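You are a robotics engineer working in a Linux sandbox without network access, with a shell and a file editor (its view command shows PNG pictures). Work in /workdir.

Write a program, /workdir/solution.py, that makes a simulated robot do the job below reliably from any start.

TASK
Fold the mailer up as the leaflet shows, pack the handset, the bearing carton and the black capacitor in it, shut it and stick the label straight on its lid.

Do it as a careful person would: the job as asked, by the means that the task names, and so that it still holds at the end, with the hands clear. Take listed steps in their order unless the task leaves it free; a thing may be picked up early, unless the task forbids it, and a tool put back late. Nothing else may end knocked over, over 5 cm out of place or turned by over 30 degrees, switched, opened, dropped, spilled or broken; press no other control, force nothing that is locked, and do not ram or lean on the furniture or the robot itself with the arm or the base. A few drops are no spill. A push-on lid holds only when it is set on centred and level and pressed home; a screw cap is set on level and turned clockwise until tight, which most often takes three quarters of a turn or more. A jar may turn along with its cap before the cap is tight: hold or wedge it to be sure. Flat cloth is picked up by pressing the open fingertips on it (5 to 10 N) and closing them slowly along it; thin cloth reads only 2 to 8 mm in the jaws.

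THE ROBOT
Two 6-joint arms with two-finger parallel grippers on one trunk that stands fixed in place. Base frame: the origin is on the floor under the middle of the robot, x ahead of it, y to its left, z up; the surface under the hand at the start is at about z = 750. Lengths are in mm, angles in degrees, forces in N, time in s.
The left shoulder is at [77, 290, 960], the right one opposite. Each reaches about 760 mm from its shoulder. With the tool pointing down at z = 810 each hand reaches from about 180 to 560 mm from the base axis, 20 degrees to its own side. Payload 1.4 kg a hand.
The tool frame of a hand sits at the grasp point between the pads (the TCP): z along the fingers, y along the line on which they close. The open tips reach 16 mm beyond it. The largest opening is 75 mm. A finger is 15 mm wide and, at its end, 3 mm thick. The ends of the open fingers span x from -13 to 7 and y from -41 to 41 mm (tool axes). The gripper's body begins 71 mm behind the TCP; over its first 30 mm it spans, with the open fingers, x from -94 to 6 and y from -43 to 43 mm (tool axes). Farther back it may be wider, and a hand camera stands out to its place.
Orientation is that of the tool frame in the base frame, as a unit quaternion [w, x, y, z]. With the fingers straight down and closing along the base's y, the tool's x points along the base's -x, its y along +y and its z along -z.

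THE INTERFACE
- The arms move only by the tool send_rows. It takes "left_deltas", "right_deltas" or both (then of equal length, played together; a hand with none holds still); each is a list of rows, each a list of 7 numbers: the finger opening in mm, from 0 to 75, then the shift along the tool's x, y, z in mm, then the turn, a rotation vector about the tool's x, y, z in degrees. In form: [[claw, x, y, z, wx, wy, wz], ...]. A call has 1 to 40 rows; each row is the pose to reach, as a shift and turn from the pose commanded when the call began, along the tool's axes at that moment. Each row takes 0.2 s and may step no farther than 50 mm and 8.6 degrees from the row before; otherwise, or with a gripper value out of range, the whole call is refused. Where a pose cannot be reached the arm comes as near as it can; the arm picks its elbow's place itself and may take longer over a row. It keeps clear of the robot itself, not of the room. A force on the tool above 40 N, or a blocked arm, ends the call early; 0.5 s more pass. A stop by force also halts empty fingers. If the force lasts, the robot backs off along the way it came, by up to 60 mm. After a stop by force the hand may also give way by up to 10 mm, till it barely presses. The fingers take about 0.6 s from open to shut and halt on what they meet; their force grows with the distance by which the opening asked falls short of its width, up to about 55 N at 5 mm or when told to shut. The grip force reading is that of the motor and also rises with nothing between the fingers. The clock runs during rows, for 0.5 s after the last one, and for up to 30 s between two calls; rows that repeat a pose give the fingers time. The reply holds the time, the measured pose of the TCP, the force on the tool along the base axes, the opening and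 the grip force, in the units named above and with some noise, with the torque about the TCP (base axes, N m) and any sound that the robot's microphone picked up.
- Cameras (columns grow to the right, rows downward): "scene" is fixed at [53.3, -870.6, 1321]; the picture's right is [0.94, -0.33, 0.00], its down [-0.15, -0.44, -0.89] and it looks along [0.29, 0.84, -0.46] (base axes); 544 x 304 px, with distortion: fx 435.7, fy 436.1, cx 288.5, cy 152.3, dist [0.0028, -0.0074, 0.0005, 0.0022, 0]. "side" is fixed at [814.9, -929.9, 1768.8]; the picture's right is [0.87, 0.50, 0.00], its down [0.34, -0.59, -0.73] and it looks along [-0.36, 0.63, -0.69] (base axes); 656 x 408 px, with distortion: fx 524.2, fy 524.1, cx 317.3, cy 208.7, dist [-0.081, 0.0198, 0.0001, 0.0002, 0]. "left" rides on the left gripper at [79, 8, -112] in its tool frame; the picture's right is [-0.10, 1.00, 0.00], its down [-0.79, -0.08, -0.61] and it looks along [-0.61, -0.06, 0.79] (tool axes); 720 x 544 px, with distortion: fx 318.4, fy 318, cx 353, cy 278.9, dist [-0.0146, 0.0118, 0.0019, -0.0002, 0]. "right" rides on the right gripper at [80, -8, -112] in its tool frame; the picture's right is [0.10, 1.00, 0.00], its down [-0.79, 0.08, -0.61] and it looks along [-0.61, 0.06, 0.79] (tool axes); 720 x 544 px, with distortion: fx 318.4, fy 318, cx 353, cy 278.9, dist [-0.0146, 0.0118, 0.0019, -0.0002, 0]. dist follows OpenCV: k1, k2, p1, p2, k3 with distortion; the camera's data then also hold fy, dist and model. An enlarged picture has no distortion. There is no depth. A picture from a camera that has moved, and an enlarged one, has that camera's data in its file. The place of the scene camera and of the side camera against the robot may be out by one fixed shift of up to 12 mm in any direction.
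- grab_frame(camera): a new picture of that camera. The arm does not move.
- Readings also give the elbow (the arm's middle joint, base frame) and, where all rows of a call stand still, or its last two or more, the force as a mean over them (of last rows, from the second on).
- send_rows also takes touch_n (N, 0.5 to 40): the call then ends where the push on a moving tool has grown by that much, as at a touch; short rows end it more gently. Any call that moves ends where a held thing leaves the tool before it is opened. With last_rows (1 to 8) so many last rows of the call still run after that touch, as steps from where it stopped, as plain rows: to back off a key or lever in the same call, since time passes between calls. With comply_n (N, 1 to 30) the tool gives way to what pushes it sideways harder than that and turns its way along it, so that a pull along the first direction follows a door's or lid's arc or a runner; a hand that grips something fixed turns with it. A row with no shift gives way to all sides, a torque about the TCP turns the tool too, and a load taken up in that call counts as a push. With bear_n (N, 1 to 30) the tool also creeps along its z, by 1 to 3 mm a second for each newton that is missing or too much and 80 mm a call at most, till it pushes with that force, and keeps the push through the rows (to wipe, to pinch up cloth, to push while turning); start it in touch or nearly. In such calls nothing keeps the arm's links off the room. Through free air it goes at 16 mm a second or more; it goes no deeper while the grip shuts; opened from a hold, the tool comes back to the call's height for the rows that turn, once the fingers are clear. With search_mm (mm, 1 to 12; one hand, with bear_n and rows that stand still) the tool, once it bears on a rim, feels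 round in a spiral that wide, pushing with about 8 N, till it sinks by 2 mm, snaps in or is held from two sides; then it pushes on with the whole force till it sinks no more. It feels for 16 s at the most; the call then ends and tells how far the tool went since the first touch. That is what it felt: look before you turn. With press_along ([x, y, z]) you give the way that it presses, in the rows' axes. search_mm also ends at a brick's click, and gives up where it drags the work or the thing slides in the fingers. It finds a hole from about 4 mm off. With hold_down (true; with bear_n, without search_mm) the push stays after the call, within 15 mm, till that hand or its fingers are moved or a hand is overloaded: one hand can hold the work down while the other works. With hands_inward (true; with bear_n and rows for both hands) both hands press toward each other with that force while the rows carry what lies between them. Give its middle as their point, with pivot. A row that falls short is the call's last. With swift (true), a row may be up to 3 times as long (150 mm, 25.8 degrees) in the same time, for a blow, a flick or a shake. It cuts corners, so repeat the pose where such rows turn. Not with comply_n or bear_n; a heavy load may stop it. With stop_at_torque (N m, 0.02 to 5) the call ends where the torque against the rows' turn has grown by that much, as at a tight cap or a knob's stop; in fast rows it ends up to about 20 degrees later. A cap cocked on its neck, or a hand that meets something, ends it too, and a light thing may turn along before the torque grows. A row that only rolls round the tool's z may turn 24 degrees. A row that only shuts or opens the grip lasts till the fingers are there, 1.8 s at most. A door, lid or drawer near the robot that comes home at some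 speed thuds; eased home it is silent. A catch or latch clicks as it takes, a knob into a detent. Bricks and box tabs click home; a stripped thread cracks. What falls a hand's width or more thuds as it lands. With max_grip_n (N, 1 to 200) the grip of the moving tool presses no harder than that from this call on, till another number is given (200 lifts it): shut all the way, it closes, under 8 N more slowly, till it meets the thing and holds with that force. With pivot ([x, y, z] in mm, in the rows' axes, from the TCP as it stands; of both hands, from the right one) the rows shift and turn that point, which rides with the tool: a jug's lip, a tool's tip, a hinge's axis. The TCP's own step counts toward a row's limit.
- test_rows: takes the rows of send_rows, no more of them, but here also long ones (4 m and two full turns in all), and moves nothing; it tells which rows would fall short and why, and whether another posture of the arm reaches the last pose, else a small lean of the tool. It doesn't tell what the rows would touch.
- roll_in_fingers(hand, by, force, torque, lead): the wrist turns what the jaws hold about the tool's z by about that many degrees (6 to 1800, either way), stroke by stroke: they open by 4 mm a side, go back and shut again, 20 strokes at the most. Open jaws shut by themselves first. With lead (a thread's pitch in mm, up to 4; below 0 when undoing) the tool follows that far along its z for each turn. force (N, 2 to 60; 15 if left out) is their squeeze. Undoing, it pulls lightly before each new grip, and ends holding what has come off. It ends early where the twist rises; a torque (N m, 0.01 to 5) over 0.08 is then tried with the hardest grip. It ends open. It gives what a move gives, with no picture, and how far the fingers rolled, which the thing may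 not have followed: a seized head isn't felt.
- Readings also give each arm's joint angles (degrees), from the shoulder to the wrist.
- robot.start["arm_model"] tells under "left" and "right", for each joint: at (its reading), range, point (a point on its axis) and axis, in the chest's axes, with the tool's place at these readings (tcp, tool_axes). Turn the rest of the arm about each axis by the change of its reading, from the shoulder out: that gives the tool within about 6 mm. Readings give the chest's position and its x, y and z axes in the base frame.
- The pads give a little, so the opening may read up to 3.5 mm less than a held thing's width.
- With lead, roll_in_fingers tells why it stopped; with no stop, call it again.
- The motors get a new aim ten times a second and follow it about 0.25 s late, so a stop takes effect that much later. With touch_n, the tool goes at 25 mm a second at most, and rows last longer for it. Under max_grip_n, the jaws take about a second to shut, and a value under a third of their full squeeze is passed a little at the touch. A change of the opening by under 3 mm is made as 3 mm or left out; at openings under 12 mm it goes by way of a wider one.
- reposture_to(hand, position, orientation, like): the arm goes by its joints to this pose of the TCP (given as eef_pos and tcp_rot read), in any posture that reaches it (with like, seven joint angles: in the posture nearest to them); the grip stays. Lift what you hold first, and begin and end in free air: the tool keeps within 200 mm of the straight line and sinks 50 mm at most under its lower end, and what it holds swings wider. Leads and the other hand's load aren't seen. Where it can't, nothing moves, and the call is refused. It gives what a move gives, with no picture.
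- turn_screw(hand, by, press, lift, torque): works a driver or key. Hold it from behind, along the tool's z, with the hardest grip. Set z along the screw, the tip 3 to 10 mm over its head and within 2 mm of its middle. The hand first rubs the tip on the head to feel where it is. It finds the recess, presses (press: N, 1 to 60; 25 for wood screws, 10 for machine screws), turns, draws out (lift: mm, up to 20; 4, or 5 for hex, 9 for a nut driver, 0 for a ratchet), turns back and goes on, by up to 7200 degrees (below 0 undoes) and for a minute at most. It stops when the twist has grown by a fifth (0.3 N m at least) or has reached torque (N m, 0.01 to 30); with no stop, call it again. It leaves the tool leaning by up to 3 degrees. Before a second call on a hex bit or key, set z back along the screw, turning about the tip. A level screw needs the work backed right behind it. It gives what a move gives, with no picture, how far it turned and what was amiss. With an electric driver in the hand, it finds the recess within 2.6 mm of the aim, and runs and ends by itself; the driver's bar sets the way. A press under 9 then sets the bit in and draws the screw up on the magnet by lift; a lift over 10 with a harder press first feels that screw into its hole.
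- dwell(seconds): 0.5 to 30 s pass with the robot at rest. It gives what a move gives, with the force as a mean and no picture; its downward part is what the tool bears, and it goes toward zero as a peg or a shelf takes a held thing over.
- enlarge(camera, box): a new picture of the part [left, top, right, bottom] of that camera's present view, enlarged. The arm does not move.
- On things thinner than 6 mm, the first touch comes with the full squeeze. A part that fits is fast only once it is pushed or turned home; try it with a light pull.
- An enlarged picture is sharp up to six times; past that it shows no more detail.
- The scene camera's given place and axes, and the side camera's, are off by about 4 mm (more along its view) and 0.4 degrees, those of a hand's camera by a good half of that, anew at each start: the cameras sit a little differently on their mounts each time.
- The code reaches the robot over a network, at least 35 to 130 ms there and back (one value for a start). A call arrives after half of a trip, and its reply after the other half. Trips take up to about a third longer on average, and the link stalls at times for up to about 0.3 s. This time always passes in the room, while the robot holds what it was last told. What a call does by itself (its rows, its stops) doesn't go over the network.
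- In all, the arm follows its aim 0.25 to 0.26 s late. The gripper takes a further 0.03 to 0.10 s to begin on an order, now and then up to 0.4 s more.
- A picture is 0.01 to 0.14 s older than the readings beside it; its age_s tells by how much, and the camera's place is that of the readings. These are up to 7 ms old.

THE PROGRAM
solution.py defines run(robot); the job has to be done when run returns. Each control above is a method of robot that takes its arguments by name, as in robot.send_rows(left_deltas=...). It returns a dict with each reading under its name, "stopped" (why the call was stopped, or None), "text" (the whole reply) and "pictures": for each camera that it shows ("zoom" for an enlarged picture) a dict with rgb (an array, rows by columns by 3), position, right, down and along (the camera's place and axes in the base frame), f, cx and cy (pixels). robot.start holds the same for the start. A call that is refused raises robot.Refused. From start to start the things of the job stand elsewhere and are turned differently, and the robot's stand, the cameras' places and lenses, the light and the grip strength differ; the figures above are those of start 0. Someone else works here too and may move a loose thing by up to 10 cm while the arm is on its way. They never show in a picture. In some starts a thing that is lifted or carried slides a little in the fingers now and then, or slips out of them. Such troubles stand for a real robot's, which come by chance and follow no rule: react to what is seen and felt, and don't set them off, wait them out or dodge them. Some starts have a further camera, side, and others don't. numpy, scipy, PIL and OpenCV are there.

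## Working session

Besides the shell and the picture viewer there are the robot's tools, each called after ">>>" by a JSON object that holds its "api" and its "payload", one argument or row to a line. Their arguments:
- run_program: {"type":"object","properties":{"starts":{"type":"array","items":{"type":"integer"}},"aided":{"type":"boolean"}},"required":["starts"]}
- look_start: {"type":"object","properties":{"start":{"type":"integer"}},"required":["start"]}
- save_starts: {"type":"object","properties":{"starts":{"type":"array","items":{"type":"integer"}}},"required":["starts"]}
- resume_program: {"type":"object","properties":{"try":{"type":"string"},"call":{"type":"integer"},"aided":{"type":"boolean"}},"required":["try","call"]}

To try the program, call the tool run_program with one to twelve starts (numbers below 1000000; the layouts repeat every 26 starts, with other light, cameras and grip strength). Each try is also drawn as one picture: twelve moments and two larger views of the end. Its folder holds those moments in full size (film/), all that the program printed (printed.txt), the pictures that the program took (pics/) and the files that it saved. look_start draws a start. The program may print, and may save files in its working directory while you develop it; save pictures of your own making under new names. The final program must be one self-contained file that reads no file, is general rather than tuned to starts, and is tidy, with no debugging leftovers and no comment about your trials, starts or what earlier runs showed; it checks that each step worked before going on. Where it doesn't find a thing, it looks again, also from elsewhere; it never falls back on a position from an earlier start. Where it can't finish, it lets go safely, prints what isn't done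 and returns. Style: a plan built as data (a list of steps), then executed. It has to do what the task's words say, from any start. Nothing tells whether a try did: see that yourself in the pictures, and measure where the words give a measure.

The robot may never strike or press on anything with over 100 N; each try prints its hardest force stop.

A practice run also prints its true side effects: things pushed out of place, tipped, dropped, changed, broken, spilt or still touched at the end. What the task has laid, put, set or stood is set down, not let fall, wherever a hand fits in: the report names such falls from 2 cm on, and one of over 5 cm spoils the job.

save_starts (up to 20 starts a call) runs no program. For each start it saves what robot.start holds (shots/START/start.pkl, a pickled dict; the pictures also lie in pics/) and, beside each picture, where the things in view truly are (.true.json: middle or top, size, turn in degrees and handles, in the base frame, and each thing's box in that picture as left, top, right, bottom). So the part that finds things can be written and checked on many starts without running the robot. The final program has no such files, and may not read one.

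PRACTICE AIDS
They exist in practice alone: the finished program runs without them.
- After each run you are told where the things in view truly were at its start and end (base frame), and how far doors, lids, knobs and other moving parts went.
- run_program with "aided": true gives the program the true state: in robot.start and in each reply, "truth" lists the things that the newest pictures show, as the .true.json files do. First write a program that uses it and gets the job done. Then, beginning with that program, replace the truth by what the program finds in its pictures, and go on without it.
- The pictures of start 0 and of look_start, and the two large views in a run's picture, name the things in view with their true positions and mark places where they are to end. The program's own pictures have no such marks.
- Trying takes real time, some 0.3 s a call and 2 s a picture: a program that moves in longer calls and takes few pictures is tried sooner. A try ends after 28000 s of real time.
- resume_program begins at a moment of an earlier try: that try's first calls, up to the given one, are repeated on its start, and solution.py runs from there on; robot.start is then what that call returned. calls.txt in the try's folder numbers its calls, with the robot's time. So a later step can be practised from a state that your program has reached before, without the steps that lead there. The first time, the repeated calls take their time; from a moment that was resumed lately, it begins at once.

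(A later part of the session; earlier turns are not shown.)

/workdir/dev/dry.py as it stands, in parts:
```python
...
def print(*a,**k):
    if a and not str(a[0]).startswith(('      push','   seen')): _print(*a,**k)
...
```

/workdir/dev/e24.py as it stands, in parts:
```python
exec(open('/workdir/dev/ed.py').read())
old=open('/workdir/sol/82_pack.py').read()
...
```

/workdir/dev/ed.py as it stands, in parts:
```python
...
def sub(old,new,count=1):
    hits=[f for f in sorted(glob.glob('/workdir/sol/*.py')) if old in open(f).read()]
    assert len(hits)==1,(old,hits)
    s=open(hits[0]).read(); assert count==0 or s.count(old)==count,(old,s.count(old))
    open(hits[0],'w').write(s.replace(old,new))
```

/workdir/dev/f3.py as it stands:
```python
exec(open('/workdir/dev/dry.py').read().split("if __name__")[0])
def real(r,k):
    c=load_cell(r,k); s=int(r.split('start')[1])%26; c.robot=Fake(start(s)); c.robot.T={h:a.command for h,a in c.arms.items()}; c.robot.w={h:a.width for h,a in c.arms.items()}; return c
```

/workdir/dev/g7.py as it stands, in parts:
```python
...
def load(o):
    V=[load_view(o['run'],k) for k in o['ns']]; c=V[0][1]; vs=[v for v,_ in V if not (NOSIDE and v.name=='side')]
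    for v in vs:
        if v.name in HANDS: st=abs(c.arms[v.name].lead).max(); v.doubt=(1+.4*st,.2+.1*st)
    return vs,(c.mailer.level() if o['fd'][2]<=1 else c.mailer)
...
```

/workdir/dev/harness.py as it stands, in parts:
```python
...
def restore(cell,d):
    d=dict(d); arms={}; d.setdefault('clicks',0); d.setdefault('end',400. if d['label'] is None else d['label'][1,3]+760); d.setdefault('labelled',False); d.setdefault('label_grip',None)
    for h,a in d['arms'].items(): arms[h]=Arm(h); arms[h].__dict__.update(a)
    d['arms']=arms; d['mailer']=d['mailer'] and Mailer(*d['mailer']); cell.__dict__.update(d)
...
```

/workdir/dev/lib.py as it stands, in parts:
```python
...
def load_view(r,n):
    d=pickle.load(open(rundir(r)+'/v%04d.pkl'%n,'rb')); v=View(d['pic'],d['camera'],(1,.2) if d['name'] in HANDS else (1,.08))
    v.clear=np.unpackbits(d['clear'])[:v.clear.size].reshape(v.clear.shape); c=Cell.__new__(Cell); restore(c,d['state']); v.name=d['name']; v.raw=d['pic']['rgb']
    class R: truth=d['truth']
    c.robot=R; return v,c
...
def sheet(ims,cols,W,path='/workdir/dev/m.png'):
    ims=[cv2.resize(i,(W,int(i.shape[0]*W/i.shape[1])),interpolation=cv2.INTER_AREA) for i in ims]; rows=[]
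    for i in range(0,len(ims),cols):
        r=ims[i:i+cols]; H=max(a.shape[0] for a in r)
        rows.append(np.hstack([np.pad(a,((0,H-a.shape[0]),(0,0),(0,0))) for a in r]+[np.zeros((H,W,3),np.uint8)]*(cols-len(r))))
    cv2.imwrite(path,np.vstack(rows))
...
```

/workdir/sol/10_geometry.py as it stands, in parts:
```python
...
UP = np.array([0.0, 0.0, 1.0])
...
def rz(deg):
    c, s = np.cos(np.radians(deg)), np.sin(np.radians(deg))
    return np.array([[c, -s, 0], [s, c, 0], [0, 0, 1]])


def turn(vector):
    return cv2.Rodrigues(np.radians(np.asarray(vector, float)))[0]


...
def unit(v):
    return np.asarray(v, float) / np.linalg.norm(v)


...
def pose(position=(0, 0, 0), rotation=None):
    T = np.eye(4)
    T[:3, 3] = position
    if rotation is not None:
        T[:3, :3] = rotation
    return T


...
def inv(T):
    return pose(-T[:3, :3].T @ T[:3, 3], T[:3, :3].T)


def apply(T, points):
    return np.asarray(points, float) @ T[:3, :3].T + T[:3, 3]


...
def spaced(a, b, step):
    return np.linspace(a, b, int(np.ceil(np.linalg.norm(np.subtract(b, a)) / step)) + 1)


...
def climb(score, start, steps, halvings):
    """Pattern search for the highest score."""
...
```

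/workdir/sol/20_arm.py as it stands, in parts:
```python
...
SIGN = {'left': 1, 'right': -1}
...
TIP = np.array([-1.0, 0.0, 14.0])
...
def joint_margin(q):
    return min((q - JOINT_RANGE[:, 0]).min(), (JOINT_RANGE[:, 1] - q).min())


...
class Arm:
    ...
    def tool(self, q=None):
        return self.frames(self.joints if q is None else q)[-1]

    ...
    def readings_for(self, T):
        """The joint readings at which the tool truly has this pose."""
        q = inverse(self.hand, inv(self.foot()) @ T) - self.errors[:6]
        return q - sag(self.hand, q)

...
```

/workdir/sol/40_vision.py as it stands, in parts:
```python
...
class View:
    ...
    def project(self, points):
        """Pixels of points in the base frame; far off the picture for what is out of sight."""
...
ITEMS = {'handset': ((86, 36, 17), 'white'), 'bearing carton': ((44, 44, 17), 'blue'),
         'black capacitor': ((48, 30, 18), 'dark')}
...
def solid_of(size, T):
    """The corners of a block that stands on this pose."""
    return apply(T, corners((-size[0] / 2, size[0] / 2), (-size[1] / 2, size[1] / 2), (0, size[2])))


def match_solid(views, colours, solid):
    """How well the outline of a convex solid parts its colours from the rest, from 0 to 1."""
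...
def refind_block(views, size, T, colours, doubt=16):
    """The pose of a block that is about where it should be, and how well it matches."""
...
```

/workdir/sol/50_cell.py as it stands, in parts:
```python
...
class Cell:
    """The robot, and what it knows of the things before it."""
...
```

```bash
cd /workdir; cat sol/60_survey.py; cat dev/f6.py; cat dev/v.py | head -40; ls runs/082_start19/v07[4-9]*; grep -n "def \|^class " sol/40_vision.py
```

```text
# ---------------------------------------------------------------------------- getting to know the place

STATIONS = 7


def park(cell, hand):
    """Take a hand out of the way, to its own side."""
    cell.travel(hand, at((330, min(400 * SIGN[hand], cell.end + 30), 950), aim(0, 10, 0)))


def find_mailer(cell):
    """Find the flat blank roughly, in the first pictures or else from above the board."""
    views = [View(picture) for picture in cell.robot.start['pictures'].values()]
    cell.mailer = Mailer(lying(450, 0, 0))
    for hand in (*HANDS, None):
        floor = find_blank(views, range(-180, 180, 4))
        if floor is not None:
            cell.mailer, cell.end = Mailer(floor), floor[1, 3] + 370
            return
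        if hand:
            cell.travel(hand, cell.vantage(hand, np.array([450, 150 * SIGN[hand], BOARD_Z]), 330))
            views = [cell.view(hand)]
    raise Trouble('the blank is not to be seen')


def calibration_poses(cell, hand):
    """Poses that show the blank from as many different postures as can be."""
    arm, points = cell.arms[hand], cell.obstacles(hand)
    random = np.random.default_rng(1)
    options = []
    for _ in range(3000):
        R = aim(random.uniform(-180, 180), random.uniform(0, 50), random.uniform(-180, 180))
        target = cell.mailer.point('floor', *random.uniform((-20, -70), (130, 70)))
        q = arm.readings_for(at(target - random.uniform(270, 340) * R @ SIGHT, R, arm.mount[:3, 3]))
        if (R @ SIGHT)[2] < -0.72 and joint_margin(q) > 8 and cell.room(hand, q, points) > 25:
            options.append(q)
            if len(options) == 90:
                break
    chosen = [arm.goal]
    while options and len(chosen) <= STATIONS:
        novelty = [min(np.linalg.norm((q - p) * (1, 1, 1, 1, 1, 0.5)) for p in chosen) for q in options]
        chosen.append(options.pop(np.argmax(novelty)))
    return [arm.tool(q) for q in sorted(chosen[1:], key=lambda q: q[5])]


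def calibrate_arms(cell):
    """Learn each arm's errors from how its camera sees the flat blank."""
    sightings, shifts = [], {}
    for hand in ('right', 'left'):
        park(cell, hand)
    for hand, arm in cell.arms.items():
        views = []
        for T in calibration_poses(cell, hand):
            cell.travel(hand, T, 75)
            view = cell.view(hand)
            view.doubt = (25, 5)
            views.append(view)
            floor = find_blank([view], cell.mailer.yaw() + np.arange(-12, 13, 3))
            if floor is not None:
                seen, share = fit_mailer([view], Mailer(floor), np.full(6, 1e-3), {}, (30, 20, 12, 8, 5, 3, 3))
                if share > 0.6:
                    sightings.append((hand, arm.joints, inv(seen.floor) @ view.camera))
        if sum(sighting[0] == hand for sighting in sightings) < 4:
            raise Trouble(f'the {hand} camera sees too little of the blank')
        shifts[hand] = fingertip_shift(views, arm)
        park(cell, hand)
    floor, misfit = calibrate(cell.arms, sightings, shifts, cell.mailer.floor)
    if misfit > 1.5:
        raise Trouble('the pictures of the blank do not agree')
    cell.mailer = Mailer(floor)
    for camera in cell.fixed:
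        view = cell.view(camera)
        given, view.doubt = view.camera, (14, 0.6)
        if fit_mailer([view], cell.mailer, np.full(6, 1e-3), {}, (45, 30, 20, 12, 8, 5, 3, 3))[1] > 0.6:
            cell.corrections[camera] = view.camera @ inv(given)


def views_from_above(cell, hand, spots):
    """One more picture each time, from above the next spot."""
    views = []
    for x, y in spots:
        with suppress(Trouble):
            cell.travel(hand, cell.vantage(hand, np.array([x, y, BOARD_Z]), 310, heading=0, lean=15))
            views.append(cell.view(hand))
            yield views


def on_board(cell):
    return lambda x, y: (cell.edge - 10 < x) & (x < cell.edge + BOARD_DEPTH) & (y < cell.end + 10)


def covers(T, size, x, y, margin):
    """Whether points lie within a margin around a block."""
    along, across = (T[0, k] * (x - T[0, 3]) + T[1, k] * (y - T[1, 3]) for k in (0, 1))
    return (abs(along) < size[0] / 2 + margin) & (abs(across) < size[1] / 2 + margin)


def note_item(cell, name, T, match):
    if match > GOOD_MATCH:
        cell.items[name] = T
    return match > GOOD_MATCH


def track_item(cell, name, views):
    """Look for an item about where it should be."""
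    size, colour = ITEMS[name]
    return note_item(cell, name, *refind_block(views, size, cell.items[name], ('thing', colour)))


def spot_item(cell, name, views, area=None, z=BOARD_Z):
    """Look for an item in an area, or else anywhere on the board, but not where the others are."""
    size, colour = ITEMS[name]
    board = corners((cell.edge + 4, cell.edge + BOARD_DEPTH - 6), (cell.end - 650, cell.end - 4), (BOARD_Z,))[[0, 1, 3, 2]]
    taken = lambda x, y: np.any([covers(T, ITEMS[other][0], x, y, 4) for other, T in cell.items.items() if other != name], axis=0)
    allowed = lambda x, y: (area or on_board(cell))(x, y) & ~taken(x, y)
    return note_item(cell, name, *find_block([view.within(board) for view in views], colour, size, z, allowed))


def search_spots(cell):
    """Beside the blank till the board's near edge is known, then all over the board's left part."""
    for shift in ((-140, 300), (-220, 220), (-60, 380)):
        if cell.edge is None:
            yield cell.mailer.point('back', 83, 0)[:2] + shift
    if cell.edge is not None:
        yield from np.add((cell.edge, cell.end), [(55, -170), (170, -130), (40, -70), (40, -280), (200, -260)])


def find_items(cell):
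    """Find the board's near edge, its left end and the three items."""
    for views in views_from_above(cell, 'left', search_spots(cell)):
        cell.edge = cell.edge or find_board_edge(views, cell.mailer.floor[1, 3] + 150)
        cell.end, cell.items = max(cell.end, find_board_end(views[-1])), {}
        if len(views) > 1 and cell.edge and all([spot_item(cell, name, views) or spot_item(cell, name, views[-1:]) for name in ITEMS]):
            return park(cell, 'left')
    raise Trouble('not all items are to be seen')


def spot_label(cell, views):
    label, match = find_block(views, 'white', (LABEL, LABEL, 0), LABEL_Z, on_board(cell))
    if match > GOOD_MATCH:
        cell.label = pose(label[:3, 3], rz(wrap(yaw_of(label), 90)))
    return match > GOOD_MATCH


def find_label(cell):
    near = cell.mailer.point('back', 83, 0) + (-60, -320, 0) if cell.label is None else cell.label[:3, 3]
    for views in views_from_above(cell, 'right', near[:2] + [(0, 0), (-70, 70), (-40, -100), (60, 120)]):
        if len(views) > 1 and spot_label(cell, views):
            cell.unseen = NOTHING
            return
    raise Trouble('the label is not to be seen')


def survey(cell):
    find_items(cell)
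    find_label(cell)
    park(cell, 'right')
exec(open('/workdir/dev/f3.py').read())
def saved(s,k,seed=1):
    c=Cell.__new__(Cell); st,clock=pickle.load(open('/workdir/dev/st/%ds%d_%d.pkl'%(seed,s,k),'rb')); restore(c,st); c.robot=Fake(start(s))
    c.robot.T={h:a.command for h,a in c.arms.items()}; c.robot.w={h:a.width for h,a in c.arms.items()}; return c
if __name__=='__main__':
  for s in map(int,sys.argv[1:]):
    c=saved(s,13); states=stages(c.mailer,'front',overfold(87)); a=c.arms['left']; print(s,c.mailer.floor[:3,3],c.mailer.yaw(),c.mailer.angles['back'],c.mailer.angles['front'])
    later=thinned(np.vstack([c.obstacles('left',st) for st in states]))
    for p in ((26,76),(26,82),(26,95),(26,110)):
        R=[]
        for r in leaning(c,(34,45,51,57,63),15):
            T=standing(floor_points(c,p)[0],r); q=a.readings_for(T)
            if joint_margin(q)>8 and joint_margin(q+a.lead_for(T,-18*UP))>4:
                rm=c.room('left',q,later,0,True)
                if rm>3: R.append((rm,T,apply(inv(c.mailer.floor),apply(forward('left',q+a.lead_for(T,-18*UP)),WRIST))))
        R.sort(key=lambda r:-r[0]); print(p,' | '.join('%s r%.0f %s'%(describe(T),rm,w.round()) for rm,T,w in R[:7]))
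# v.py run cols width [o] n n n-m ...   (o: overlay belief)
exec(open('/workdir/dev/lib.py').read())
r=sys.argv[1]; a=sys.argv[4:]; N=view_numbers(r); sel=[]
for x in a:
    if x=='o': continue
    if x.startswith('-'): sel+=N[int(x):]
    elif '-' in x: lo,hi=map(int,x.split('-')); sel+=[n for n in N if lo<=n<=hi]
    else: sel.append(int(x))
ims=[]
for n in sel:
    v,c=load_view(r,n); ims.append(label_im(overlay(v,c.mailer) if 'o' in a else v.raw[:,:,::-1].copy(),'%d %s'%(n,v.name)))
sheet(ims,int(sys.argv[2]),int(sys.argv[3])); print(sel)
runs/082_start19/v0746.pkl
runs/082_start19/v0757.pkl
runs/082_start19/v0766.pkl
runs/082_start19/v0767.pkl
runs/082_start19/v0768.pkl
runs/082_start19/v0769.pkl
runs/082_start19/v0770.pkl
runs/082_start19/v0771.pkl
runs/082_start19/v0772.pkl
runs/082_start19/v0773.pkl
runs/082_start19/v0780.pkl
runs/082_start19/v0783.pkl
runs/082_start19/v0784.pkl
runs/082_start19/v0785.pkl
runs/082_start19/v0786.pkl
runs/082_start19/v0787.pkl
runs/082_start19/v0796.pkl
runs/082_start19/v0797.pkl
runs/082_start19/v0798.pkl
runs/082_start19/v0799.pkl
7:def camera_pose(picture):
12:class View:
15:    def __init__(self, picture, camera=None, doubt=(1.0, 0.2)):
40:    def project(self, points):
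51:    def sample(self, image, pixels):
54:    def sees(self, points):
57:    def hide(self, solids):
65:    def within(self, outline):
72:    def plan(self, image, z, step):
80:def match_outlines(evidence, step, outlines, yaws, rim):
96:def find_blank(views, yaws, step=5):
103:def expected_edges(view, mailer):
133:def edge_strengths(view, pixels, normals, backed, offsets):
144:def fit_mailer(views, mailer, floor_doubt, angle_doubt, radii=(12, 8, 5, 3, 3)):
190:def silhouette_score(view, mailer, step=4):
202:def track_mailer(views, mailer, floor_doubt, angle_doubt):
208:    def changed(values):
214:    def score(values):
225:def fingertip_shift(views, arm):
251:def calibrate(arms, sightings, shifts, blank):
255:    def misfit(x):
283:def solid_of(size, T):
288:def match_solid(views, colours, solid):
307:def find_block(views, colour, size, z, allowed, step=3):
327:def refind_block(views, size, T, colours, doubt=16):
336:def find_board_end(view):
341:def find_board_edge(views, y):
```

```bash
cd /workdir; sed -n 1,80p sol/40_vision.py; sed -n 275,340p sol/40_vision.py; cat dev/lib.py; cat > dev/r3.py <<'EOF'
exec(open('/workdir/dev/lib.py').read())
ims=[]
name='bearing carton'
for n in (746,757,780,783,816):
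    v,c=load_view('082_start19',n); d=pickle.load(open('/workdir/runs/082_start19/v%04d.pkl'%n,'rb'))
    t=[x for x in d['truth'] if x['name']==name]
    W=c.to_world
    im=v.raw[:,:,::-1].copy()
    def draw(T,col):
        P=v.project(solid_of(ITEMS[name][0],T))
        for i in range(8):
            for j in range(i):
                if bin(i^j).count('1')==1: cv2.line(im,tuple(P[i].astype(int)),tuple(P[j].astype(int)),col,1)
    T0=c.items[name]; draw(T0,(0,0,255))
    T,m=refind_block([v],ITEMS[name][0],T0,('thing',ITEMS[name][1])); draw(T,(0,255,0))
    print(n,v.name,'before',apply(inv(c.mailer.floor),T0[:3,3]),'found',apply(inv(c.mailer.floor),T[:3,3]),m,'true',t and apply(inv(c.mailer.floor),apply(W,t[0]['centre'])))
    ims.append(im)
sheet(ims,3,640)
EOF
python3 dev/r3.py
```

```text
# ---------------------------------------------------------------------------- pictures

BOARD_TINT = np.array([-0.29, 0.07])    # log(red / green), log(green / blue)
MAP_X, MAP_Y = (60, 900), (-620, 620)


def camera_pose(picture):
    axes = np.array([picture['right'], picture['down'], picture['along']]).T
    return pose(picture['position'], Rotation.from_matrix(axes).as_matrix())


class View:
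    """A picture, its camera, and which pixels show card, board, white, blue and black."""

    def __init__(self, picture, camera=None, doubt=(1.0, 0.2)):
        self.camera = camera_pose(picture) if camera is None else camera
        self.doubt = doubt
        self.focal = np.array([picture['f'], picture.get('fy', picture['f'])])
        self.centre = np.array([picture['cx'], picture['cy']])
        self.lens = picture.get('dist', np.zeros(5))
        self.rgb = cv2.GaussianBlur(picture['rgb'].astype(np.float32), (0, 0), 0.7)
        self.size = np.array(self.rgb.shape[1::-1])
        self.clear = np.ones(self.rgb.shape[:2], np.uint8)
        logs = np.log(self.rgb + 4)
        tint = logs[..., :2] - logs[..., 1:]
        bright = self.rgb[..., 1]
        green = (tint[..., 0] < -0.18) & (abs(tint[..., 1] - BOARD_TINT[1]) < 0.17) & (bright > 50)
        level = 108.0
        if green.mean() > 0.02:
            tint -= np.median(tint[green], axis=0) - BOARD_TINT
            level = np.median(bright[green])
        a, b = tint[..., 0], tint[..., 1]
        self.card = (a + b > 0.22) & (a > 0) & (bright > 0.22 * level)
        self.board = (a < -0.15) & (abs(b - BOARD_TINT[1]) < 0.2) & (bright > 0.16 * level)
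        self.white = (abs(a) < 0.13) & (abs(a + b) < 0.2) & (bright > 1.35 * level)
        self.blue = b < -0.2
        self.thing = ~self.board & ~self.card
        self.dark = (bright < np.where(self.thing, 1.3, 0.35) * level) & ~self.blue

    def project(self, points):
        """Pixels of points in the base frame; far off the picture for what is out of sight."""
        local = apply(inv(self.camera), points)
        x, y = (local[..., :2] / np.maximum(local[..., 2:], 5)).clip(-2, 2).T
        k1, k2, p1, p2 = self.lens[:4]
        r2 = x * x + y * y
        radial = 1 + k1 * r2 + k2 * r2 * r2
        bent = np.array([x * radial + 2 * p1 * x * y + p2 * (r2 + 2 * x * x),
                         y * radial + p1 * (r2 + 2 * y * y) + 2 * p2 * x * y]).T
        return bent * self.focal + self.centre

    def sample(self, image, pixels):
        return map_coordinates(image, [pixels[..., 1], pixels[..., 0]], order=1, output=np.float32)

    def sees(self, points):
        return self.sample(self.clear, self.project(points)) > 0.99

    def hide(self, solids):
        """Leave out what these convex solids cover."""
        for solid in solids:
            if apply(inv(self.camera), solid)[:, 2].min() > 12:
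                hull = cv2.convexHull(self.project(solid).round().astype(np.int32))
                cv2.fillConvexPoly(self.clear, hull, 0)
                cv2.polylines(self.clear, [hull], True, 0, 5)

    def within(self, outline):
        """The part of this view that lies inside a polygon."""
        part = copy(self)
        points = np.vstack([spaced(a, b, 20) for a, b in zip(outline, np.roll(outline, -1, 0))])
        part.clear = self.clear & cv2.fillPoly(np.zeros_like(self.clear), [self.project(points).round().astype(np.int32)], 1)
        return part

    def plan(self, image, z, step):
        """An image laid onto a level plane; rows run along x and columns along y."""
        xs, ys = np.arange(*MAP_X, step), np.arange(*MAP_Y, step)
        grid = np.stack([*np.meshgrid(xs, ys, indexing='ij'), np.full((len(xs), len(ys)), z)], -1)
        pixels = self.project(grid.reshape(-1, 3)).reshape(len(xs), len(ys), 2).astype(np.float32)
        return cv2.remap(image.astype(np.float32) * self.clear, pixels, None, cv2.INTER_LINEAR)


def match_outlines(evidence, step, outlines, yaws, rim):
         'black capacitor': ((48, 30, 18), 'dark')}
LABEL, LABEL_Z = 100.0, BOARD_Z + 75
FEEDER = ((-27, 93), (-59, 59), (-75, -0.5))    # as seen from the label's middle
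BOARD_DEPTH = 440
GOOD_MATCH = 0.52
WALL_GAP = 150      # a wall may stand so far beyond the board's left end


def solid_of(size, T):
    """The corners of a block that stands on this pose."""
    return apply(T, corners((-size[0] / 2, size[0] / 2), (-size[1] / 2, size[1] / 2), (0, size[2])))


def match_solid(views, colours, solid):
    """How well the outline of a convex solid parts its colours from the rest, from 0 to 1."""
    scores = []
    for view in views:
        hull = cv2.convexHull(view.project(solid).astype(np.float32))[:, 0]
        sides = np.roll(hull, -1, 0) - hull
        lengths = np.linalg.norm(sides, axis=1) + 1e-6
        outward = sides[:, ::-1] * (1, -1) / lengths[:, None]
        spots = hull[:, None, None] + np.linspace(0.1, 0.9, 9)[:, None, None] * sides[:, None, None]
        scale = max(1, view.focal[0] / apply(inv(view.camera), solid)[:, 2].mean())
        across = scale * np.array([0.7, 1.5, 3, 5])[:, None] * outward[:, None, None]
        clear = view.sample(view.clear, spots + across) * view.sample(view.clear, spots - across)
        images = [getattr(view, colour) for colour in colours]
        contrast = sum(view.sample(image, spots - across) - view.sample(image, spots + across) for image in images).clip(-1, 1) * clear
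        scores.append([(contrast.mean((1, 2)) @ lengths) / lengths.sum(), (clear.mean((1, 2)) @ lengths) / lengths.sum()])
    contrast, seen = np.sum(scores, axis=0)
    return contrast / max(seen, 0.8)


def find_block(views, colour, size, z, allowed, step=3):
    """The pose of a block that stands at height z, and how well its outline matches; in glare a dark one may look white."""
    kind = 'thing' if size[2] else colour
    plans = lambda name: np.array([view.plan(getattr(view, name), z + 0.8 * size[2], step) for view in views])
    share = lambda name: plans(name).sum(0) / np.maximum(plans('clear').sum(0), 1)
    tone = plans(colour).max(0)
    grid = np.meshgrid(np.arange(*MAP_X, step), np.arange(*MAP_Y, step), indexing='ij')
    evidence = np.where(allowed(*grid), (tone + share(kind)) / 2, 0) - (share('board') + share('card')) / 3
    outline = corners((-size[0] / 2, size[0] / 2), (-size[1] / 2, size[1] / 2), (0,))[[0, 1, 3, 2]]
    found = [(0.0, None, 0.0)]
    for _ in range(4):
        score, x, y, yaw = match_outlines(evidence, step, [outline], range(-90, 90, 10), 12)
        covered = np.hypot(grid[0] - x, grid[1] - y) < size[1] / 2
        evidence[covered] = -1
        if score > 0 and allowed(x, y) and (colour == 'dark' or tone[covered].mean() > 0.15):
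            T, match = refind_block(views, size, pose((x, y, z), rz(yaw)), {kind, colour}, 6)
            found.append((match + tone[covered].mean() / 2, T, match))
    return max(found, key=lambda entry: entry[0])[1:]


def refind_block(views, size, T, colours, doubt=16):
    """The pose of a block that is about where it should be, and how well it matches."""
    place = lambda p: T @ pose((p[0], p[1], 0), rz(p[2]))
    score = lambda p: match_solid(views, colours, solid_of(size, place(p)))
    shifts = spaced(-doubt, doubt, 8)
    found, value = climb(score, max(product(shifts, shifts, (-14, 0, 14)), key=score), (4, 4, 6), 5)
    return place(found), value


def find_board_end(view):
    """The farthest y at which the board is seen."""
    return MAP_Y[0] + 3 * np.flatnonzero(view.plan(view.board, BOARD_Z, 3).sum(0) > 20).max(initial=0)


import glob,pickle,json,sys,time
for f in sorted(glob.glob('/workdir/sol/*.py')): exec(compile(open(f).read(),f,'exec'))
np.set_printoptions(precision=2,suppress=True,linewidth=200)
def things(s):
    T={}
    for f in glob.glob(f'/workdir/shots/{s}/pics/*.true.json'):
        for t in json.load(open(f))['things']: T[t['name']]=t
    return T
def start(s): return pickle.load(open(f'/workdir/shots/{s}/start.pkl','rb'))
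def rpose(r,h):
    w,x,y,z=r[h+'_tcp_rot']; return pose(r[h+'_eef_pos'],Rotation.from_quat([x,y,z,w]).as_matrix())
def overlay(v,m,path=None):
    im=(v.rgb[:,:,::-1]*(0.6+0.4*v.clear[...,None])).clip(0,255).astype(np.uint8).copy()
    pts,px,n,pan,bk=expected_edges(v,m)
    for u,b in zip(px,bk): cv2.circle(im,(int(round(u[0]*4)),int(round(u[1]*4))),4,(255,0,0) if b else (0,0,255),-1,8,2)
    if path: cv2.imwrite(path,im)
    return im
exec(open('/workdir/dev/harness.py').read().split('def run(robot)')[0].replace('Cell.view=spy_view',''))
np.set_printoptions(precision=1,suppress=True,linewidth=200)
def rundir(r): return sorted(glob.glob('/workdir/runs/%s*'%r),key=len)[0]
def load_cell(r,k):
    c=Cell.__new__(Cell); restore(c,pickle.load(open(rundir(r)+'/ck%02d.pkl'%k,'rb'))['state']); return c
def load_view(r,n):
    d=pickle.load(open(rundir(r)+'/v%04d.pkl'%n,'rb')); v=View(d['pic'],d['camera'],(1,.2) if d['name'] in HANDS else (1,.08))
    v.clear=np.unpackbits(d['clear'])[:v.clear.size].reshape(v.clear.shape); c=Cell.__new__(Cell); restore(c,d['state']); v.name=d['name']; v.raw=d['pic']['rgb']
    class R: truth=d['truth']
    c.robot=R; return v,c
def view_numbers(r): return sorted(int(f[-8:-4]) for f in glob.glob(rundir(r)+'/v*.pkl'))
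def sheet(ims,cols,W,path='/workdir/dev/m.png'):
    ims=[cv2.resize(i,(W,int(i.shape[0]*W/i.shape[1])),interpolation=cv2.INTER_AREA) for i in ims]; rows=[]
    for i in range(0,len(ims),cols):
        r=ims[i:i+cols]; H=max(a.shape[0] for a in r)
        rows.append(np.hstack([np.pad(a,((0,H-a.shape[0]),(0,0),(0,0))) for a in r]+[np.zeros((H,W,3),np.uint8)]*(cols-len(r))))
    cv2.imwrite(path,np.vstack(rows))
def label_im(im,t):
    im=np.ascontiguousarray(im); cv2.putText(im,t,(4,24),0,.8,(0,0,255),2); return im
746 left before [ -5.  -14.    0.8] found [ -3.  -15.5   0.8] 0.9837836 true [ -3.2 -16.6   9.2]
757 left before [ -3.  -46.    0.8] found [  2.6 -58.7   0.8] 0.72475636 true [  0.4 -41.7   9.2]
780 left before [  3.2 -59.9   0.8] found [  2.4 -42.5   0.8] 0.49978283 true [  1.  -42.9   9.2]
783 left before [  3.2 -59.9   0.8] found [  1.3 -42.    0.8] 0.7800986 true [  1.  -42.9   9.2]
816 left before [  1.1 -46.    0.8] found [ -0.3 -43.9   0.8] 0.87775254 true [ -0.2 -42.2   9.2]
```

View /workdir/dev/m.png

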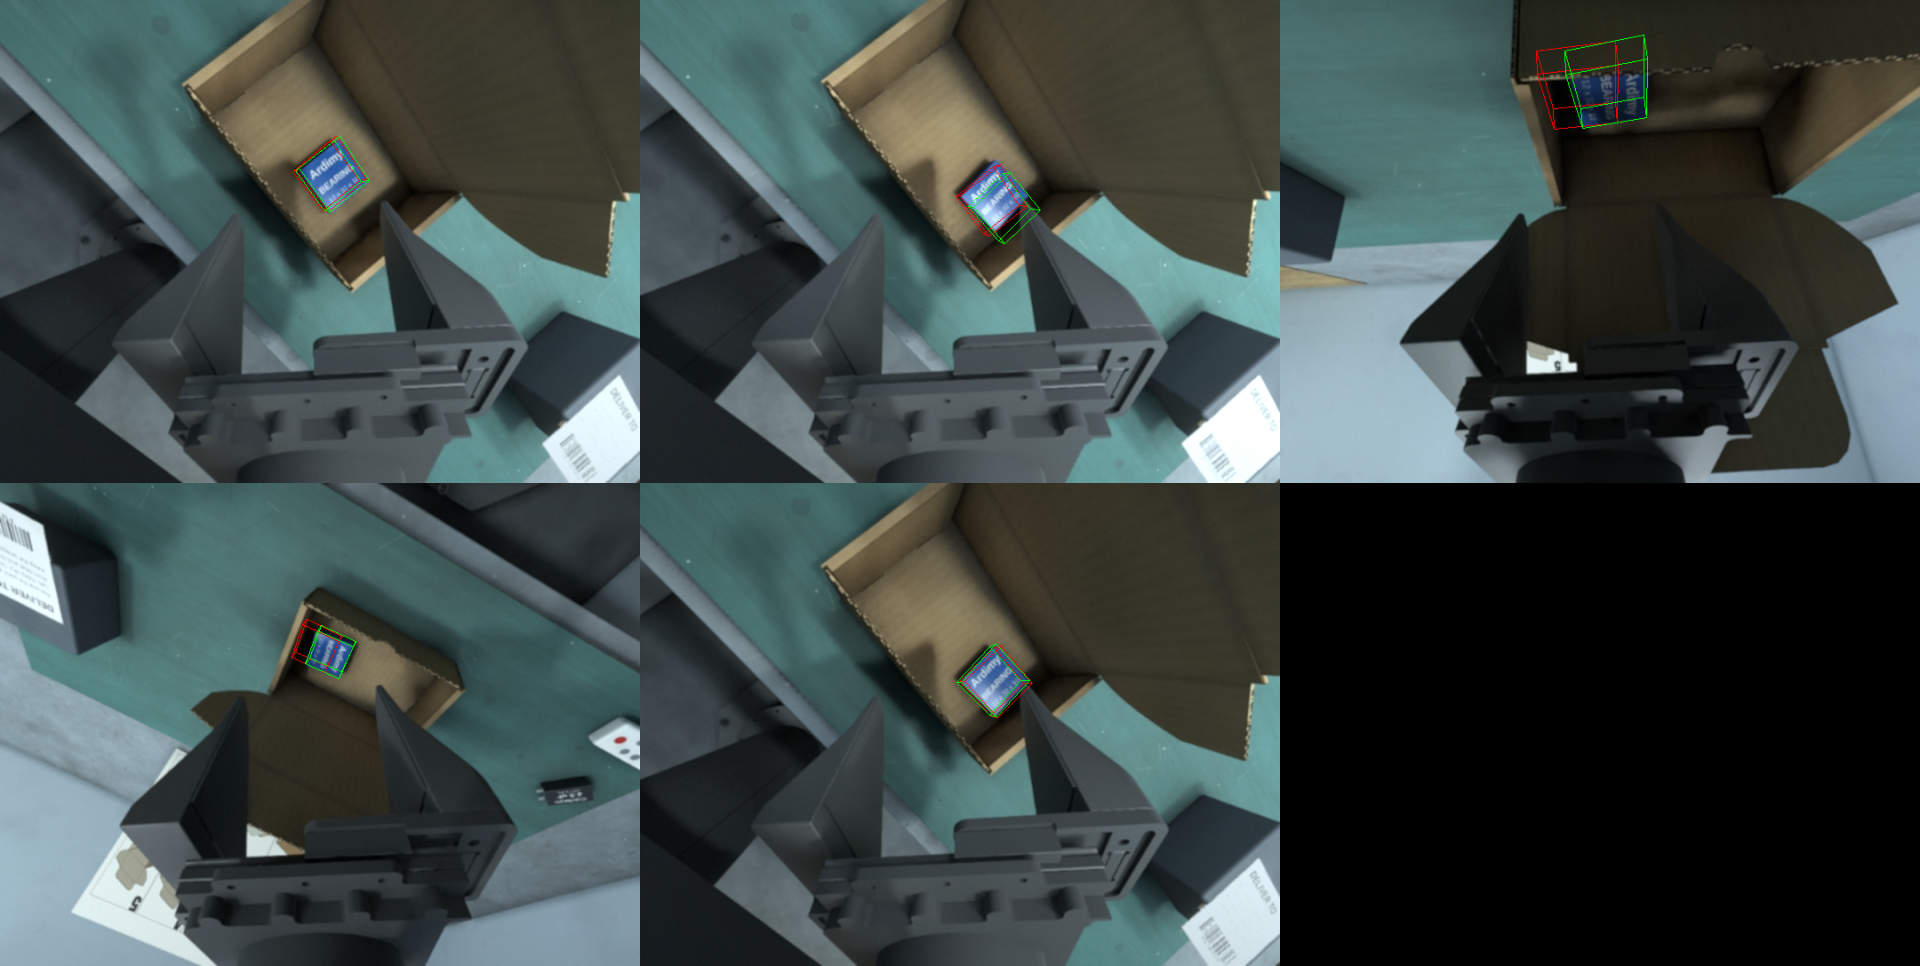

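```bash
cd /workdir; cat > dev/r3.py <<'EOF'
exec(open('/workdir/dev/lib.py').read())
name='bearing carton'
v,c=load_view('082_start19',757)
size,col=ITEMS[name]; T=c.items[name]
place = lambda p: T @ pose((p[0], p[1], 0), rz(p[2]))
score = lambda p: match_solid([v], ('thing',col), solid_of(size, place(p)))
shifts = spaced(-16, 16, 8)
G=sorted(product(shifts, shifts, (-14, 0, 14)), key=score)[::-1]
for g in G[:6]:
    f,val=climb(score,g,(4,4,6),5); print(g,round(score(g),2),f,round(val,2),apply(inv(c.mailer.floor),place(f)[:3,3]))
P=v.project(T[:3,3]).astype(int); sl=np.s_[P[1]-80:P[1]+80,P[0]-80:P[0]+80]
ims=[v.raw[:,:,::-1][sl]]+[np.repeat(getattr(v,k)[sl][...,None].astype(np.uint8)*255,3,2) for k in ('thing','blue','clear')]
sheet(ims,4,400)
EOF
python3 dev/r3.py; cat dev/h5.py | head -50
```

```text
(np.float64(8.0), np.float64(-16.0), 14) 0.45 [  6.  -12.5   5.4] 0.72 [  2.6 -58.7   0.8]
(np.float64(0.0), np.float64(0.0), 0) 0.37 [ 4.   2.2 10.9] 0.89 [  1.1 -43.9   0.8]
(np.float64(0.0), np.float64(0.0), 14) 0.36 [ 4.   2.2 11. ] 0.89 [  1.1 -43.9   0.8]
(np.float64(0.0), np.float64(8.0), 0) 0.31 [ 4.   2.2 10.9] 0.89 [  1.1 -43.9   0.8]
(np.float64(8.0), np.float64(0.0), 14) 0.31 [ 4.   2.2 11. ] 0.89 [  1.1 -43.9   0.8]
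(np.float64(0.0), np.float64(0.0), -14) 0.3 [ 4.   2.2 10.8] 0.89 [  1.1 -43.9   0.8]
# regression of item tracking
exec(open('/workdir/dev/lib.py').read())
import multiprocessing as mp
cv2.setNumThreads(1)
L=pickle.load(open('/workdir/dev/items.pkl','rb'))
def track(c,v,name,T): return refind_block([v],ITEMS[name][0],T,('thing',ITEMS[name][1]))
for a in sys.argv[1:]:
    if a.endswith('.py'): exec(open(a).read())
def job(o):
    v,c=load_view(o['run'],o['n']); rg=np.random.default_rng(o['n']); name=o['name']; z=762+1.6*o['inbox']
    yaw=o['yaw']+(90 if name=='handset' else 0); T0=pose((*o['pos'][:2],z),rz(yaw))
    if name!='bearing carton' and abs(wrap(yaw_of(c.items[name])-yaw,180))>45: T0=T0@pose(rotation=rz(90))
    T,m=track(c,v,name,T0@pose((*rg.uniform(-8,8,2),0),rz(rg.uniform(-8,8))))
    e=inv(T0)@T; neg=0
    for _ in range(20):
        a=rg.uniform(0,6.3); P=T0[:2,3]+rg.uniform(40,90)*np.array([np.cos(a),np.sin(a)])
        if v.sees(np.array([[*P,z]]))[0] and P[0]>c.edge+10 and P[1]<c.end-20 and all(np.linalg.norm(I[:2,3]-P)>50 for k,I in c.items.items() if k!=name) and (packed(c,name) or np.linalg.norm(P-c.mailer.floor[:2,3])>130):
            Tn,mn=track(c,v,name,pose((*P,z),T0[:3,:3])); neg=mn if np.linalg.norm(Tn[:2,3]-T0[:2,3])>12 else 0; break
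    return e[0,3],e[1,3],wrap(yaw_of(e),90),m,neg
if __name__=='__main__':
    R=np.array(mp.Pool(2).map(job,L,4))
    for name in ITEMS:
        for key in ('far','near','box'):
            k=[i for i,o in enumerate(L) if o['name']==name and ('box' if o['inbox'] else 'near' if o['h']<60 else 'far')==key]; r=R[k]
            print('%-16s %-4s n%3d along %.1f/%.1f across %.1f/%.1f yaw %.1f/%.1f match min %.2f p10 %.2f med %.2f | neg p90 %.2f max %.2f'%(name,key,len(k),*[f(abs(r[:,j])) for j in range(3) for f in (np.median,np.max)],r[:,3].min(),np.percentile(r[:,3],10),np.median(r[:,3]),np.percentile(r[:,4],90),r[:,4].max()))
    if 'v' in sys.argv:
        for o,r in zip(L,R):
            if r[3]<.5 or abs(r[:2]).max()>6 or abs(r[2])>7: print(o['run'],o['n'],o['name'],o['inbox'],r.round(2).tolist())
```

View /workdir/dev/m.png

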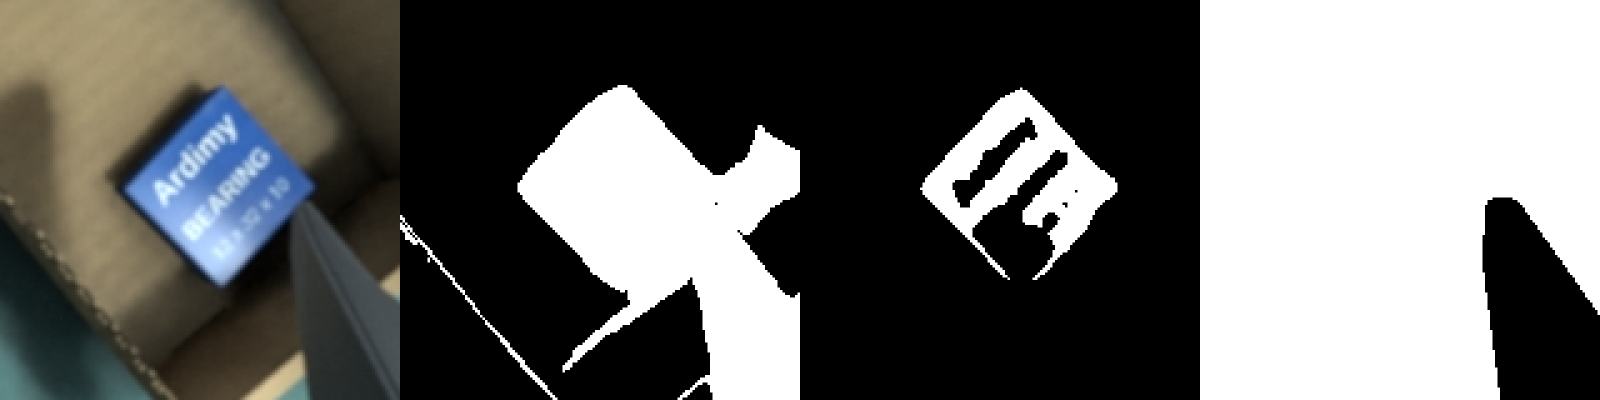

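```bash
cd /workdir; export OMP_NUM_THREADS=1; python3 dev/h5.py > dev/o0.txt; cat dev/ed.py; cat > dev/e29.py <<'EOF'
exec(open('/workdir/dev/ed.py').read())
sub('''    found, value = climb(score, max(product(shifts, shifts, (-14, 0, 14)), key=score), (4, 4, 6), 5)
''','''    starts = sorted(product(shifts, shifts, (-14, 0, 14)), key=score)[-4:]
    found, value = max((climb(score, start, (4, 4, 6), 5) for start in starts), key=lambda summit: summit[1])
''')
EOF
python3 dev/e29.py; time python3 dev/h5.py > dev/o1.txt; cat dev/o0.txt dev/o1.txt
```

```text
import glob
def sub(old,new,count=1):
    hits=[f for f in sorted(glob.glob('/workdir/sol/*.py')) if old in open(f).read()]
    assert len(hits)==1,(old,hits)
    s=open(hits[0]).read(); assert count==0 or s.count(old)==count,(old,s.count(old))
    open(hits[0],'w').write(s.replace(old,new))
handset          far  n 64 along 1.6/17.7 across 0.9/7.2 yaw 0.4/12.7 match min 0.36 p10 0.86 med 0.98 | neg p90 0.47 max 0.65
handset          near n 24 along 2.0/8.0 across 1.5/3.1 yaw 0.5/1.6 match min 0.63 p10 0.90 med 0.96 | neg p90 0.44 max 0.55
handset          box  n  7 along 0.6/1.1 across 1.2/2.2 yaw 0.2/0.8 match min 0.96 p10 0.97 med 0.98 | neg p90 0.44 max 0.49
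bearing carton   far  n 66 along 1.1/4.7 across 1.0/3.5 yaw 0.6/1.7 match min 0.86 p10 0.92 med 0.98 | neg p90 0.30 max 0.37
bearing carton   near n 18 along 1.3/3.3 across 1.6/3.1 yaw 0.7/6.4 match min 0.79 p10 0.86 med 0.99 | neg p90 0.31 max 0.50
bearing carton   box  n 22 along 0.5/2.5 across 0.8/15.2 yaw 0.6/3.0 match min 0.53 p10 0.89 med 0.93 | neg p90 0.24 max 0.43
black capacitor  far  n 35 along 3.3/7.8 across 1.4/4.7 yaw 0.6/4.4 match min 0.78 p10 0.82 med 0.90 | neg p90 0.32 max 0.61
black capacitor  near n 12 along 1.3/8.0 across 1.1/2.5 yaw 0.8/3.4 match min 0.74 p10 0.78 med 0.96 | neg p90 0.11 max 0.37
black capacitor  box  n 22 along 1.3/3.7 across 0.8/2.5 yaw 2.1/8.4 match min 0.63 p10 0.66 med 0.73 | neg p90 0.28 max 0.46
handset          far  n 64 along 1.5/7.3 across 0.9/6.1 yaw 0.3/8.8 match min 0.43 p10 0.87 med 0.99 | neg p90 0.50 max 0.65
handset          near n 24 along 2.1/20.3 across 1.5/3.1 yaw 0.4/1.4 match min 0.73 p10 0.90 med 0.97 | neg p90 0.44 max 0.56
handset          box  n  7 along 0.6/1.1 across 1.2/2.2 yaw 0.3/1.0 match min 0.96 p10 0.97 med 0.98 | neg p90 0.48 max 0.49
bearing carton   far  n 66 along 1.1/5.0 across 1.0/3.3 yaw 0.5/1.7 match min 0.86 p10 0.93 med 0.98 | neg p90 0.32 max 0.38
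bearing carton   near n 18 along 1.2/2.9 across 1.4/2.9 yaw 0.5/5.8 match min 0.79 p10 0.91 med 0.99 | neg p90 0.35 max 0.50
bearing carton   box  n 22 along 0.6/2.3 across 0.8/2.6 yaw 0.6/2.1 match min 0.79 p10 0.89 med 0.93 | neg p90 0.28 max 0.43
black capacitor  far  n 35 along 3.3/7.8 across 1.4/4.7 yaw 0.5/4.4 match min 0.78 p10 0.83 med 0.91 | neg p90 0.32 max 0.61
black capacitor  near n 12 along 1.3/8.0 across 1.0/2.5 yaw 0.8/2.9 match min 0.74 p10 0.78 med 0.96 | neg p90 0.12 max 0.37
black capacitor  box  n 22 along 1.3/3.3 across 1.1/2.5 yaw 1.7/4.7 match min 0.66 p10 0.67 med 0.75 | neg p90 0.28 max 0.46
real	0m24.043s
user	0m45.134s
sys	0m1.258s
```

```bash
cd /workdir; export OMP_NUM_THREADS=1; cat > dev/r4.py <<'EOF'
exec(open('/workdir/dev/f3.py').read())
import multiprocessing as mp
H=[h for p in (0,1) for h in pickle.load(open('/workdir/dev/hard%d.pkl'%p,'rb'))]
H=[h for h in H if h[5]>500]
def route(self, hand, goal, points, wanted, seed, variant, tries=1500):
    arm = self.arms[hand]
    start = arm.goal; N=[0]
    def room(q): N[0]+=1; return self.room(hand, q, points)
    ends = [(apply(arm.tool(q), TIP), min(wanted, room(q) - 1)) for q in (start, goal)]
    slope=[0.1]
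    def free(a, b):
        count = int(max(abs(b - a) * (1, 1, 0.8, 0.6, 0.4, 0.25)) / 1.2) + 1
        for k in sorted(range(1, count + 1), key=lambda k: -(k & -k)):
            q = a + (b - a) * k / count
            tip = apply(arm.tool(q), TIP)
            if room(q) < min([wanted] + [least + slope[0] * np.linalg.norm(tip - end) for end, least in ends]):
                return False
        return True
    if free(start, goal): return 0,N[0],1
    random = np.random.default_rng(seed)
    trees = [[[start]], [[goal]]]
    for attempt in range(tries):
        grown, facing = trees[attempt % 2], trees[1 - attempt % 2]
        branch = grown[random.integers(len(grown)) if attempt > 20 else 0]
        T = arm.tool(branch[-1])
        outward = unit(UP - T[:3, 2] + (0, 0.4 * SIGN[hand], 0))
        if variant==0:
            shift = outward * random.uniform(20, 110) + random.normal(0, 15 + attempt / 8, 3); rot=random.normal(0, 4 + attempt / 20, 3)
        elif variant==1:
            shift = outward * random.uniform(20, 110)*(attempt<40 or random.random()<.5) + random.normal(0, min(15 + attempt / 4,35), 3); rot=random.normal(0, min(4 + attempt / 20,8), 3)
        elif variant==2:
            slope[0]=max(0.03,0.1-attempt/3000)
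            shift = outward * random.uniform(20, 110)*(attempt<40 or random.random()<.5) + random.normal(0, min(15 + attempt / 4,35), 3); rot=random.normal(0, min(4 + attempt / 20,8), 3)
        elif variant==3:
            slope[0]=max(0.03,0.1-attempt/3000)
            r=random.uniform(0.2,1)
            shift = r*(outward * random.uniform(0, 130) + random.normal(0, min(15 + attempt / 2,50), 3)); rot=r*random.normal(0, min(4 + attempt / 10,12), 3)
        q = arm.readings_for(pose(shift) @ T @ pose(rotation=turn(rot)))
        if joint_margin(q) > 3 and free(branch[-1], q):
            grown.append(branch + [q])
            for far in sorted(facing, key=lambda path: len(path) * 20 + abs(path[-1] - q).sum())[:3]:
                if free(q, far[-1]):
                    return attempt,N[0],len(grown[-1])+len(far)-1
    return 9999,N[0],0
def job(a):
    i,v=a; st,hand,goal,points,wanted,n,ok,tag=H[i]; c=Cell.__new__(Cell); restore(c,st)
    return tag,v,[route(c,hand,goal,points,wanted,s,v) for s in range(6)]
if __name__=='__main__':
    for tag,v,r in mp.Pool(2).imap(job,list(product(range(len(H)),map(int,sys.argv[1:])))): print(tag,v,'attempts',[x[0] for x in r],'rooms',sum(x[1] for x in r)//6,'len',[x[2] for x in r],flush=True)
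EOF
time timeout 570 python3 dev/r4.py 0 1 2 3
```

```text
('082_start11', 39) 0 attempts [264, 91, 84, 258, 94, 168] rooms 935 len [3, 3, 4, 4, 2, 3]
('082_start11', 39) 1 attempts [22, 82, 147, 42, 114, 160] rooms 601 len [3, 3, 5, 3, 3, 3]
('082_start11', 39) 2 attempts [22, 82, 92, 42, 114, 108] rooms 529 len [3, 3, 4, 3, 3, 3]
('082_start11', 39) 3 attempts [87, 40, 12, 17, 13, 20] rooms 192 len [4, 2, 2, 2, 2, 3]
('082_start22', 36) 0 attempts [33, 63, 22, 41, 29, 31] rooms 547 len [4, 6, 5, 5, 4, 5]
('082_start22', 36) 1 attempts [33, 75, 22, 43, 29, 31] rooms 628 len [4, 6, 5, 5, 4, 5]
('082_start22', 36) 2 attempts [33, 75, 22, 43, 29, 31] rooms 628 len [4, 6, 5, 5, 4, 5]
('082_start22', 36) 3 attempts [78, 70, 56, 88, 90, 66] rooms 875 len [4, 6, 5, 5, 5, 6]
('082_start29', 39) 0 attempts [93, 21, 57, 5, 31, 45] rooms 416 len [6, 4, 4, 2, 3, 4]
('082_start29', 39) 1 attempts [41, 39, 59, 5, 31, 13] rooms 334 len [3, 4, 3, 2, 3, 3]
('082_start29', 39) 2 attempts [33, 39, 77, 5, 31, 13] rooms 355 len [4, 4, 4, 2, 3, 3]
('082_start29', 39) 3 attempts [37, 15, 37, 29, 37, 51] rooms 306 len [3, 3, 4, 3, 5, 4]
('082_start33', 39) 0 attempts [9999, 248, 98, 730, 9999, 9999] rooms 3531 len [0, 3, 4, 3, 0, 0]
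('082_start33', 39) 1 attempts [27, 590, 460, 199, 50, 68] rooms 1406 len [4, 3, 4, 7, 3, 3]
('082_start33', 39) 2 attempts [27, 120, 150, 42, 50, 68] rooms 445 len [4, 3, 3, 3, 3, 3]
('082_start33', 39) 3 attempts [70, 74, 106, 176, 145, 64] rooms 565 len [2, 5, 4, 3, 4, 2]
('081_start11', 39) 0 attempts [182, 541, 177, 677, 337, 133] rooms 1955 len [6, 3, 4, 4, 6, 6]
('081_start11', 39) 1 attempts [133, 189, 309, 125, 85, 143] rooms 1026 len [6, 6, 5, 5, 4, 4]
('081_start11', 39) 2 attempts [133, 146, 166, 125, 85, 143] rooms 855 len [6, 7, 4, 5, 4, 4]
('081_start11', 39) 3 attempts [81, 37, 73, 174, 143, 43] rooms 600 len [4, 5, 5, 4, 5, 6]
('082_start12', 33) 0 attempts [573, 9999, 511, 67, 365, 97] rooms 2392 len [4, 0, 5, 3, 6, 3]
('082_start12', 33) 1 attempts [33, 91, 396, 5, 299, 403] rooms 1328 len [3, 4, 7, 3, 5, 8]
('082_start12', 33) 2 attempts [33, 91, 237, 5, 169, 145] rooms 790 len [3, 4, 4, 3, 3, 4]
('082_start12', 33) 3 attempts [71, 55, 41, 103, 63, 135] rooms 518 len [3, 5, 3, 3, 3, 4]
('082_start49', 36) 0 attempts [25, 26, 22, 38, 3, 24] rooms 456 len [5, 5, 4, 4, 3, 4]
('082_start49', 36) 1 attempts [25, 42, 22, 38, 3, 24] rooms 481 len [5, 5, 4, 4, 3, 4]
('082_start49', 36) 2 attempts [25, 42, 22, 38, 3, 24] rooms 481 len [5, 5, 4, 4, 3, 4]
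('082_start49', 36) 3 attempts [24, 71, 56, 88, 31, 66] rooms 793 len [4, 6, 4, 6, 5, 6]
real	1m11.265s
user	2m15.044s
sys	0m0.101s
```

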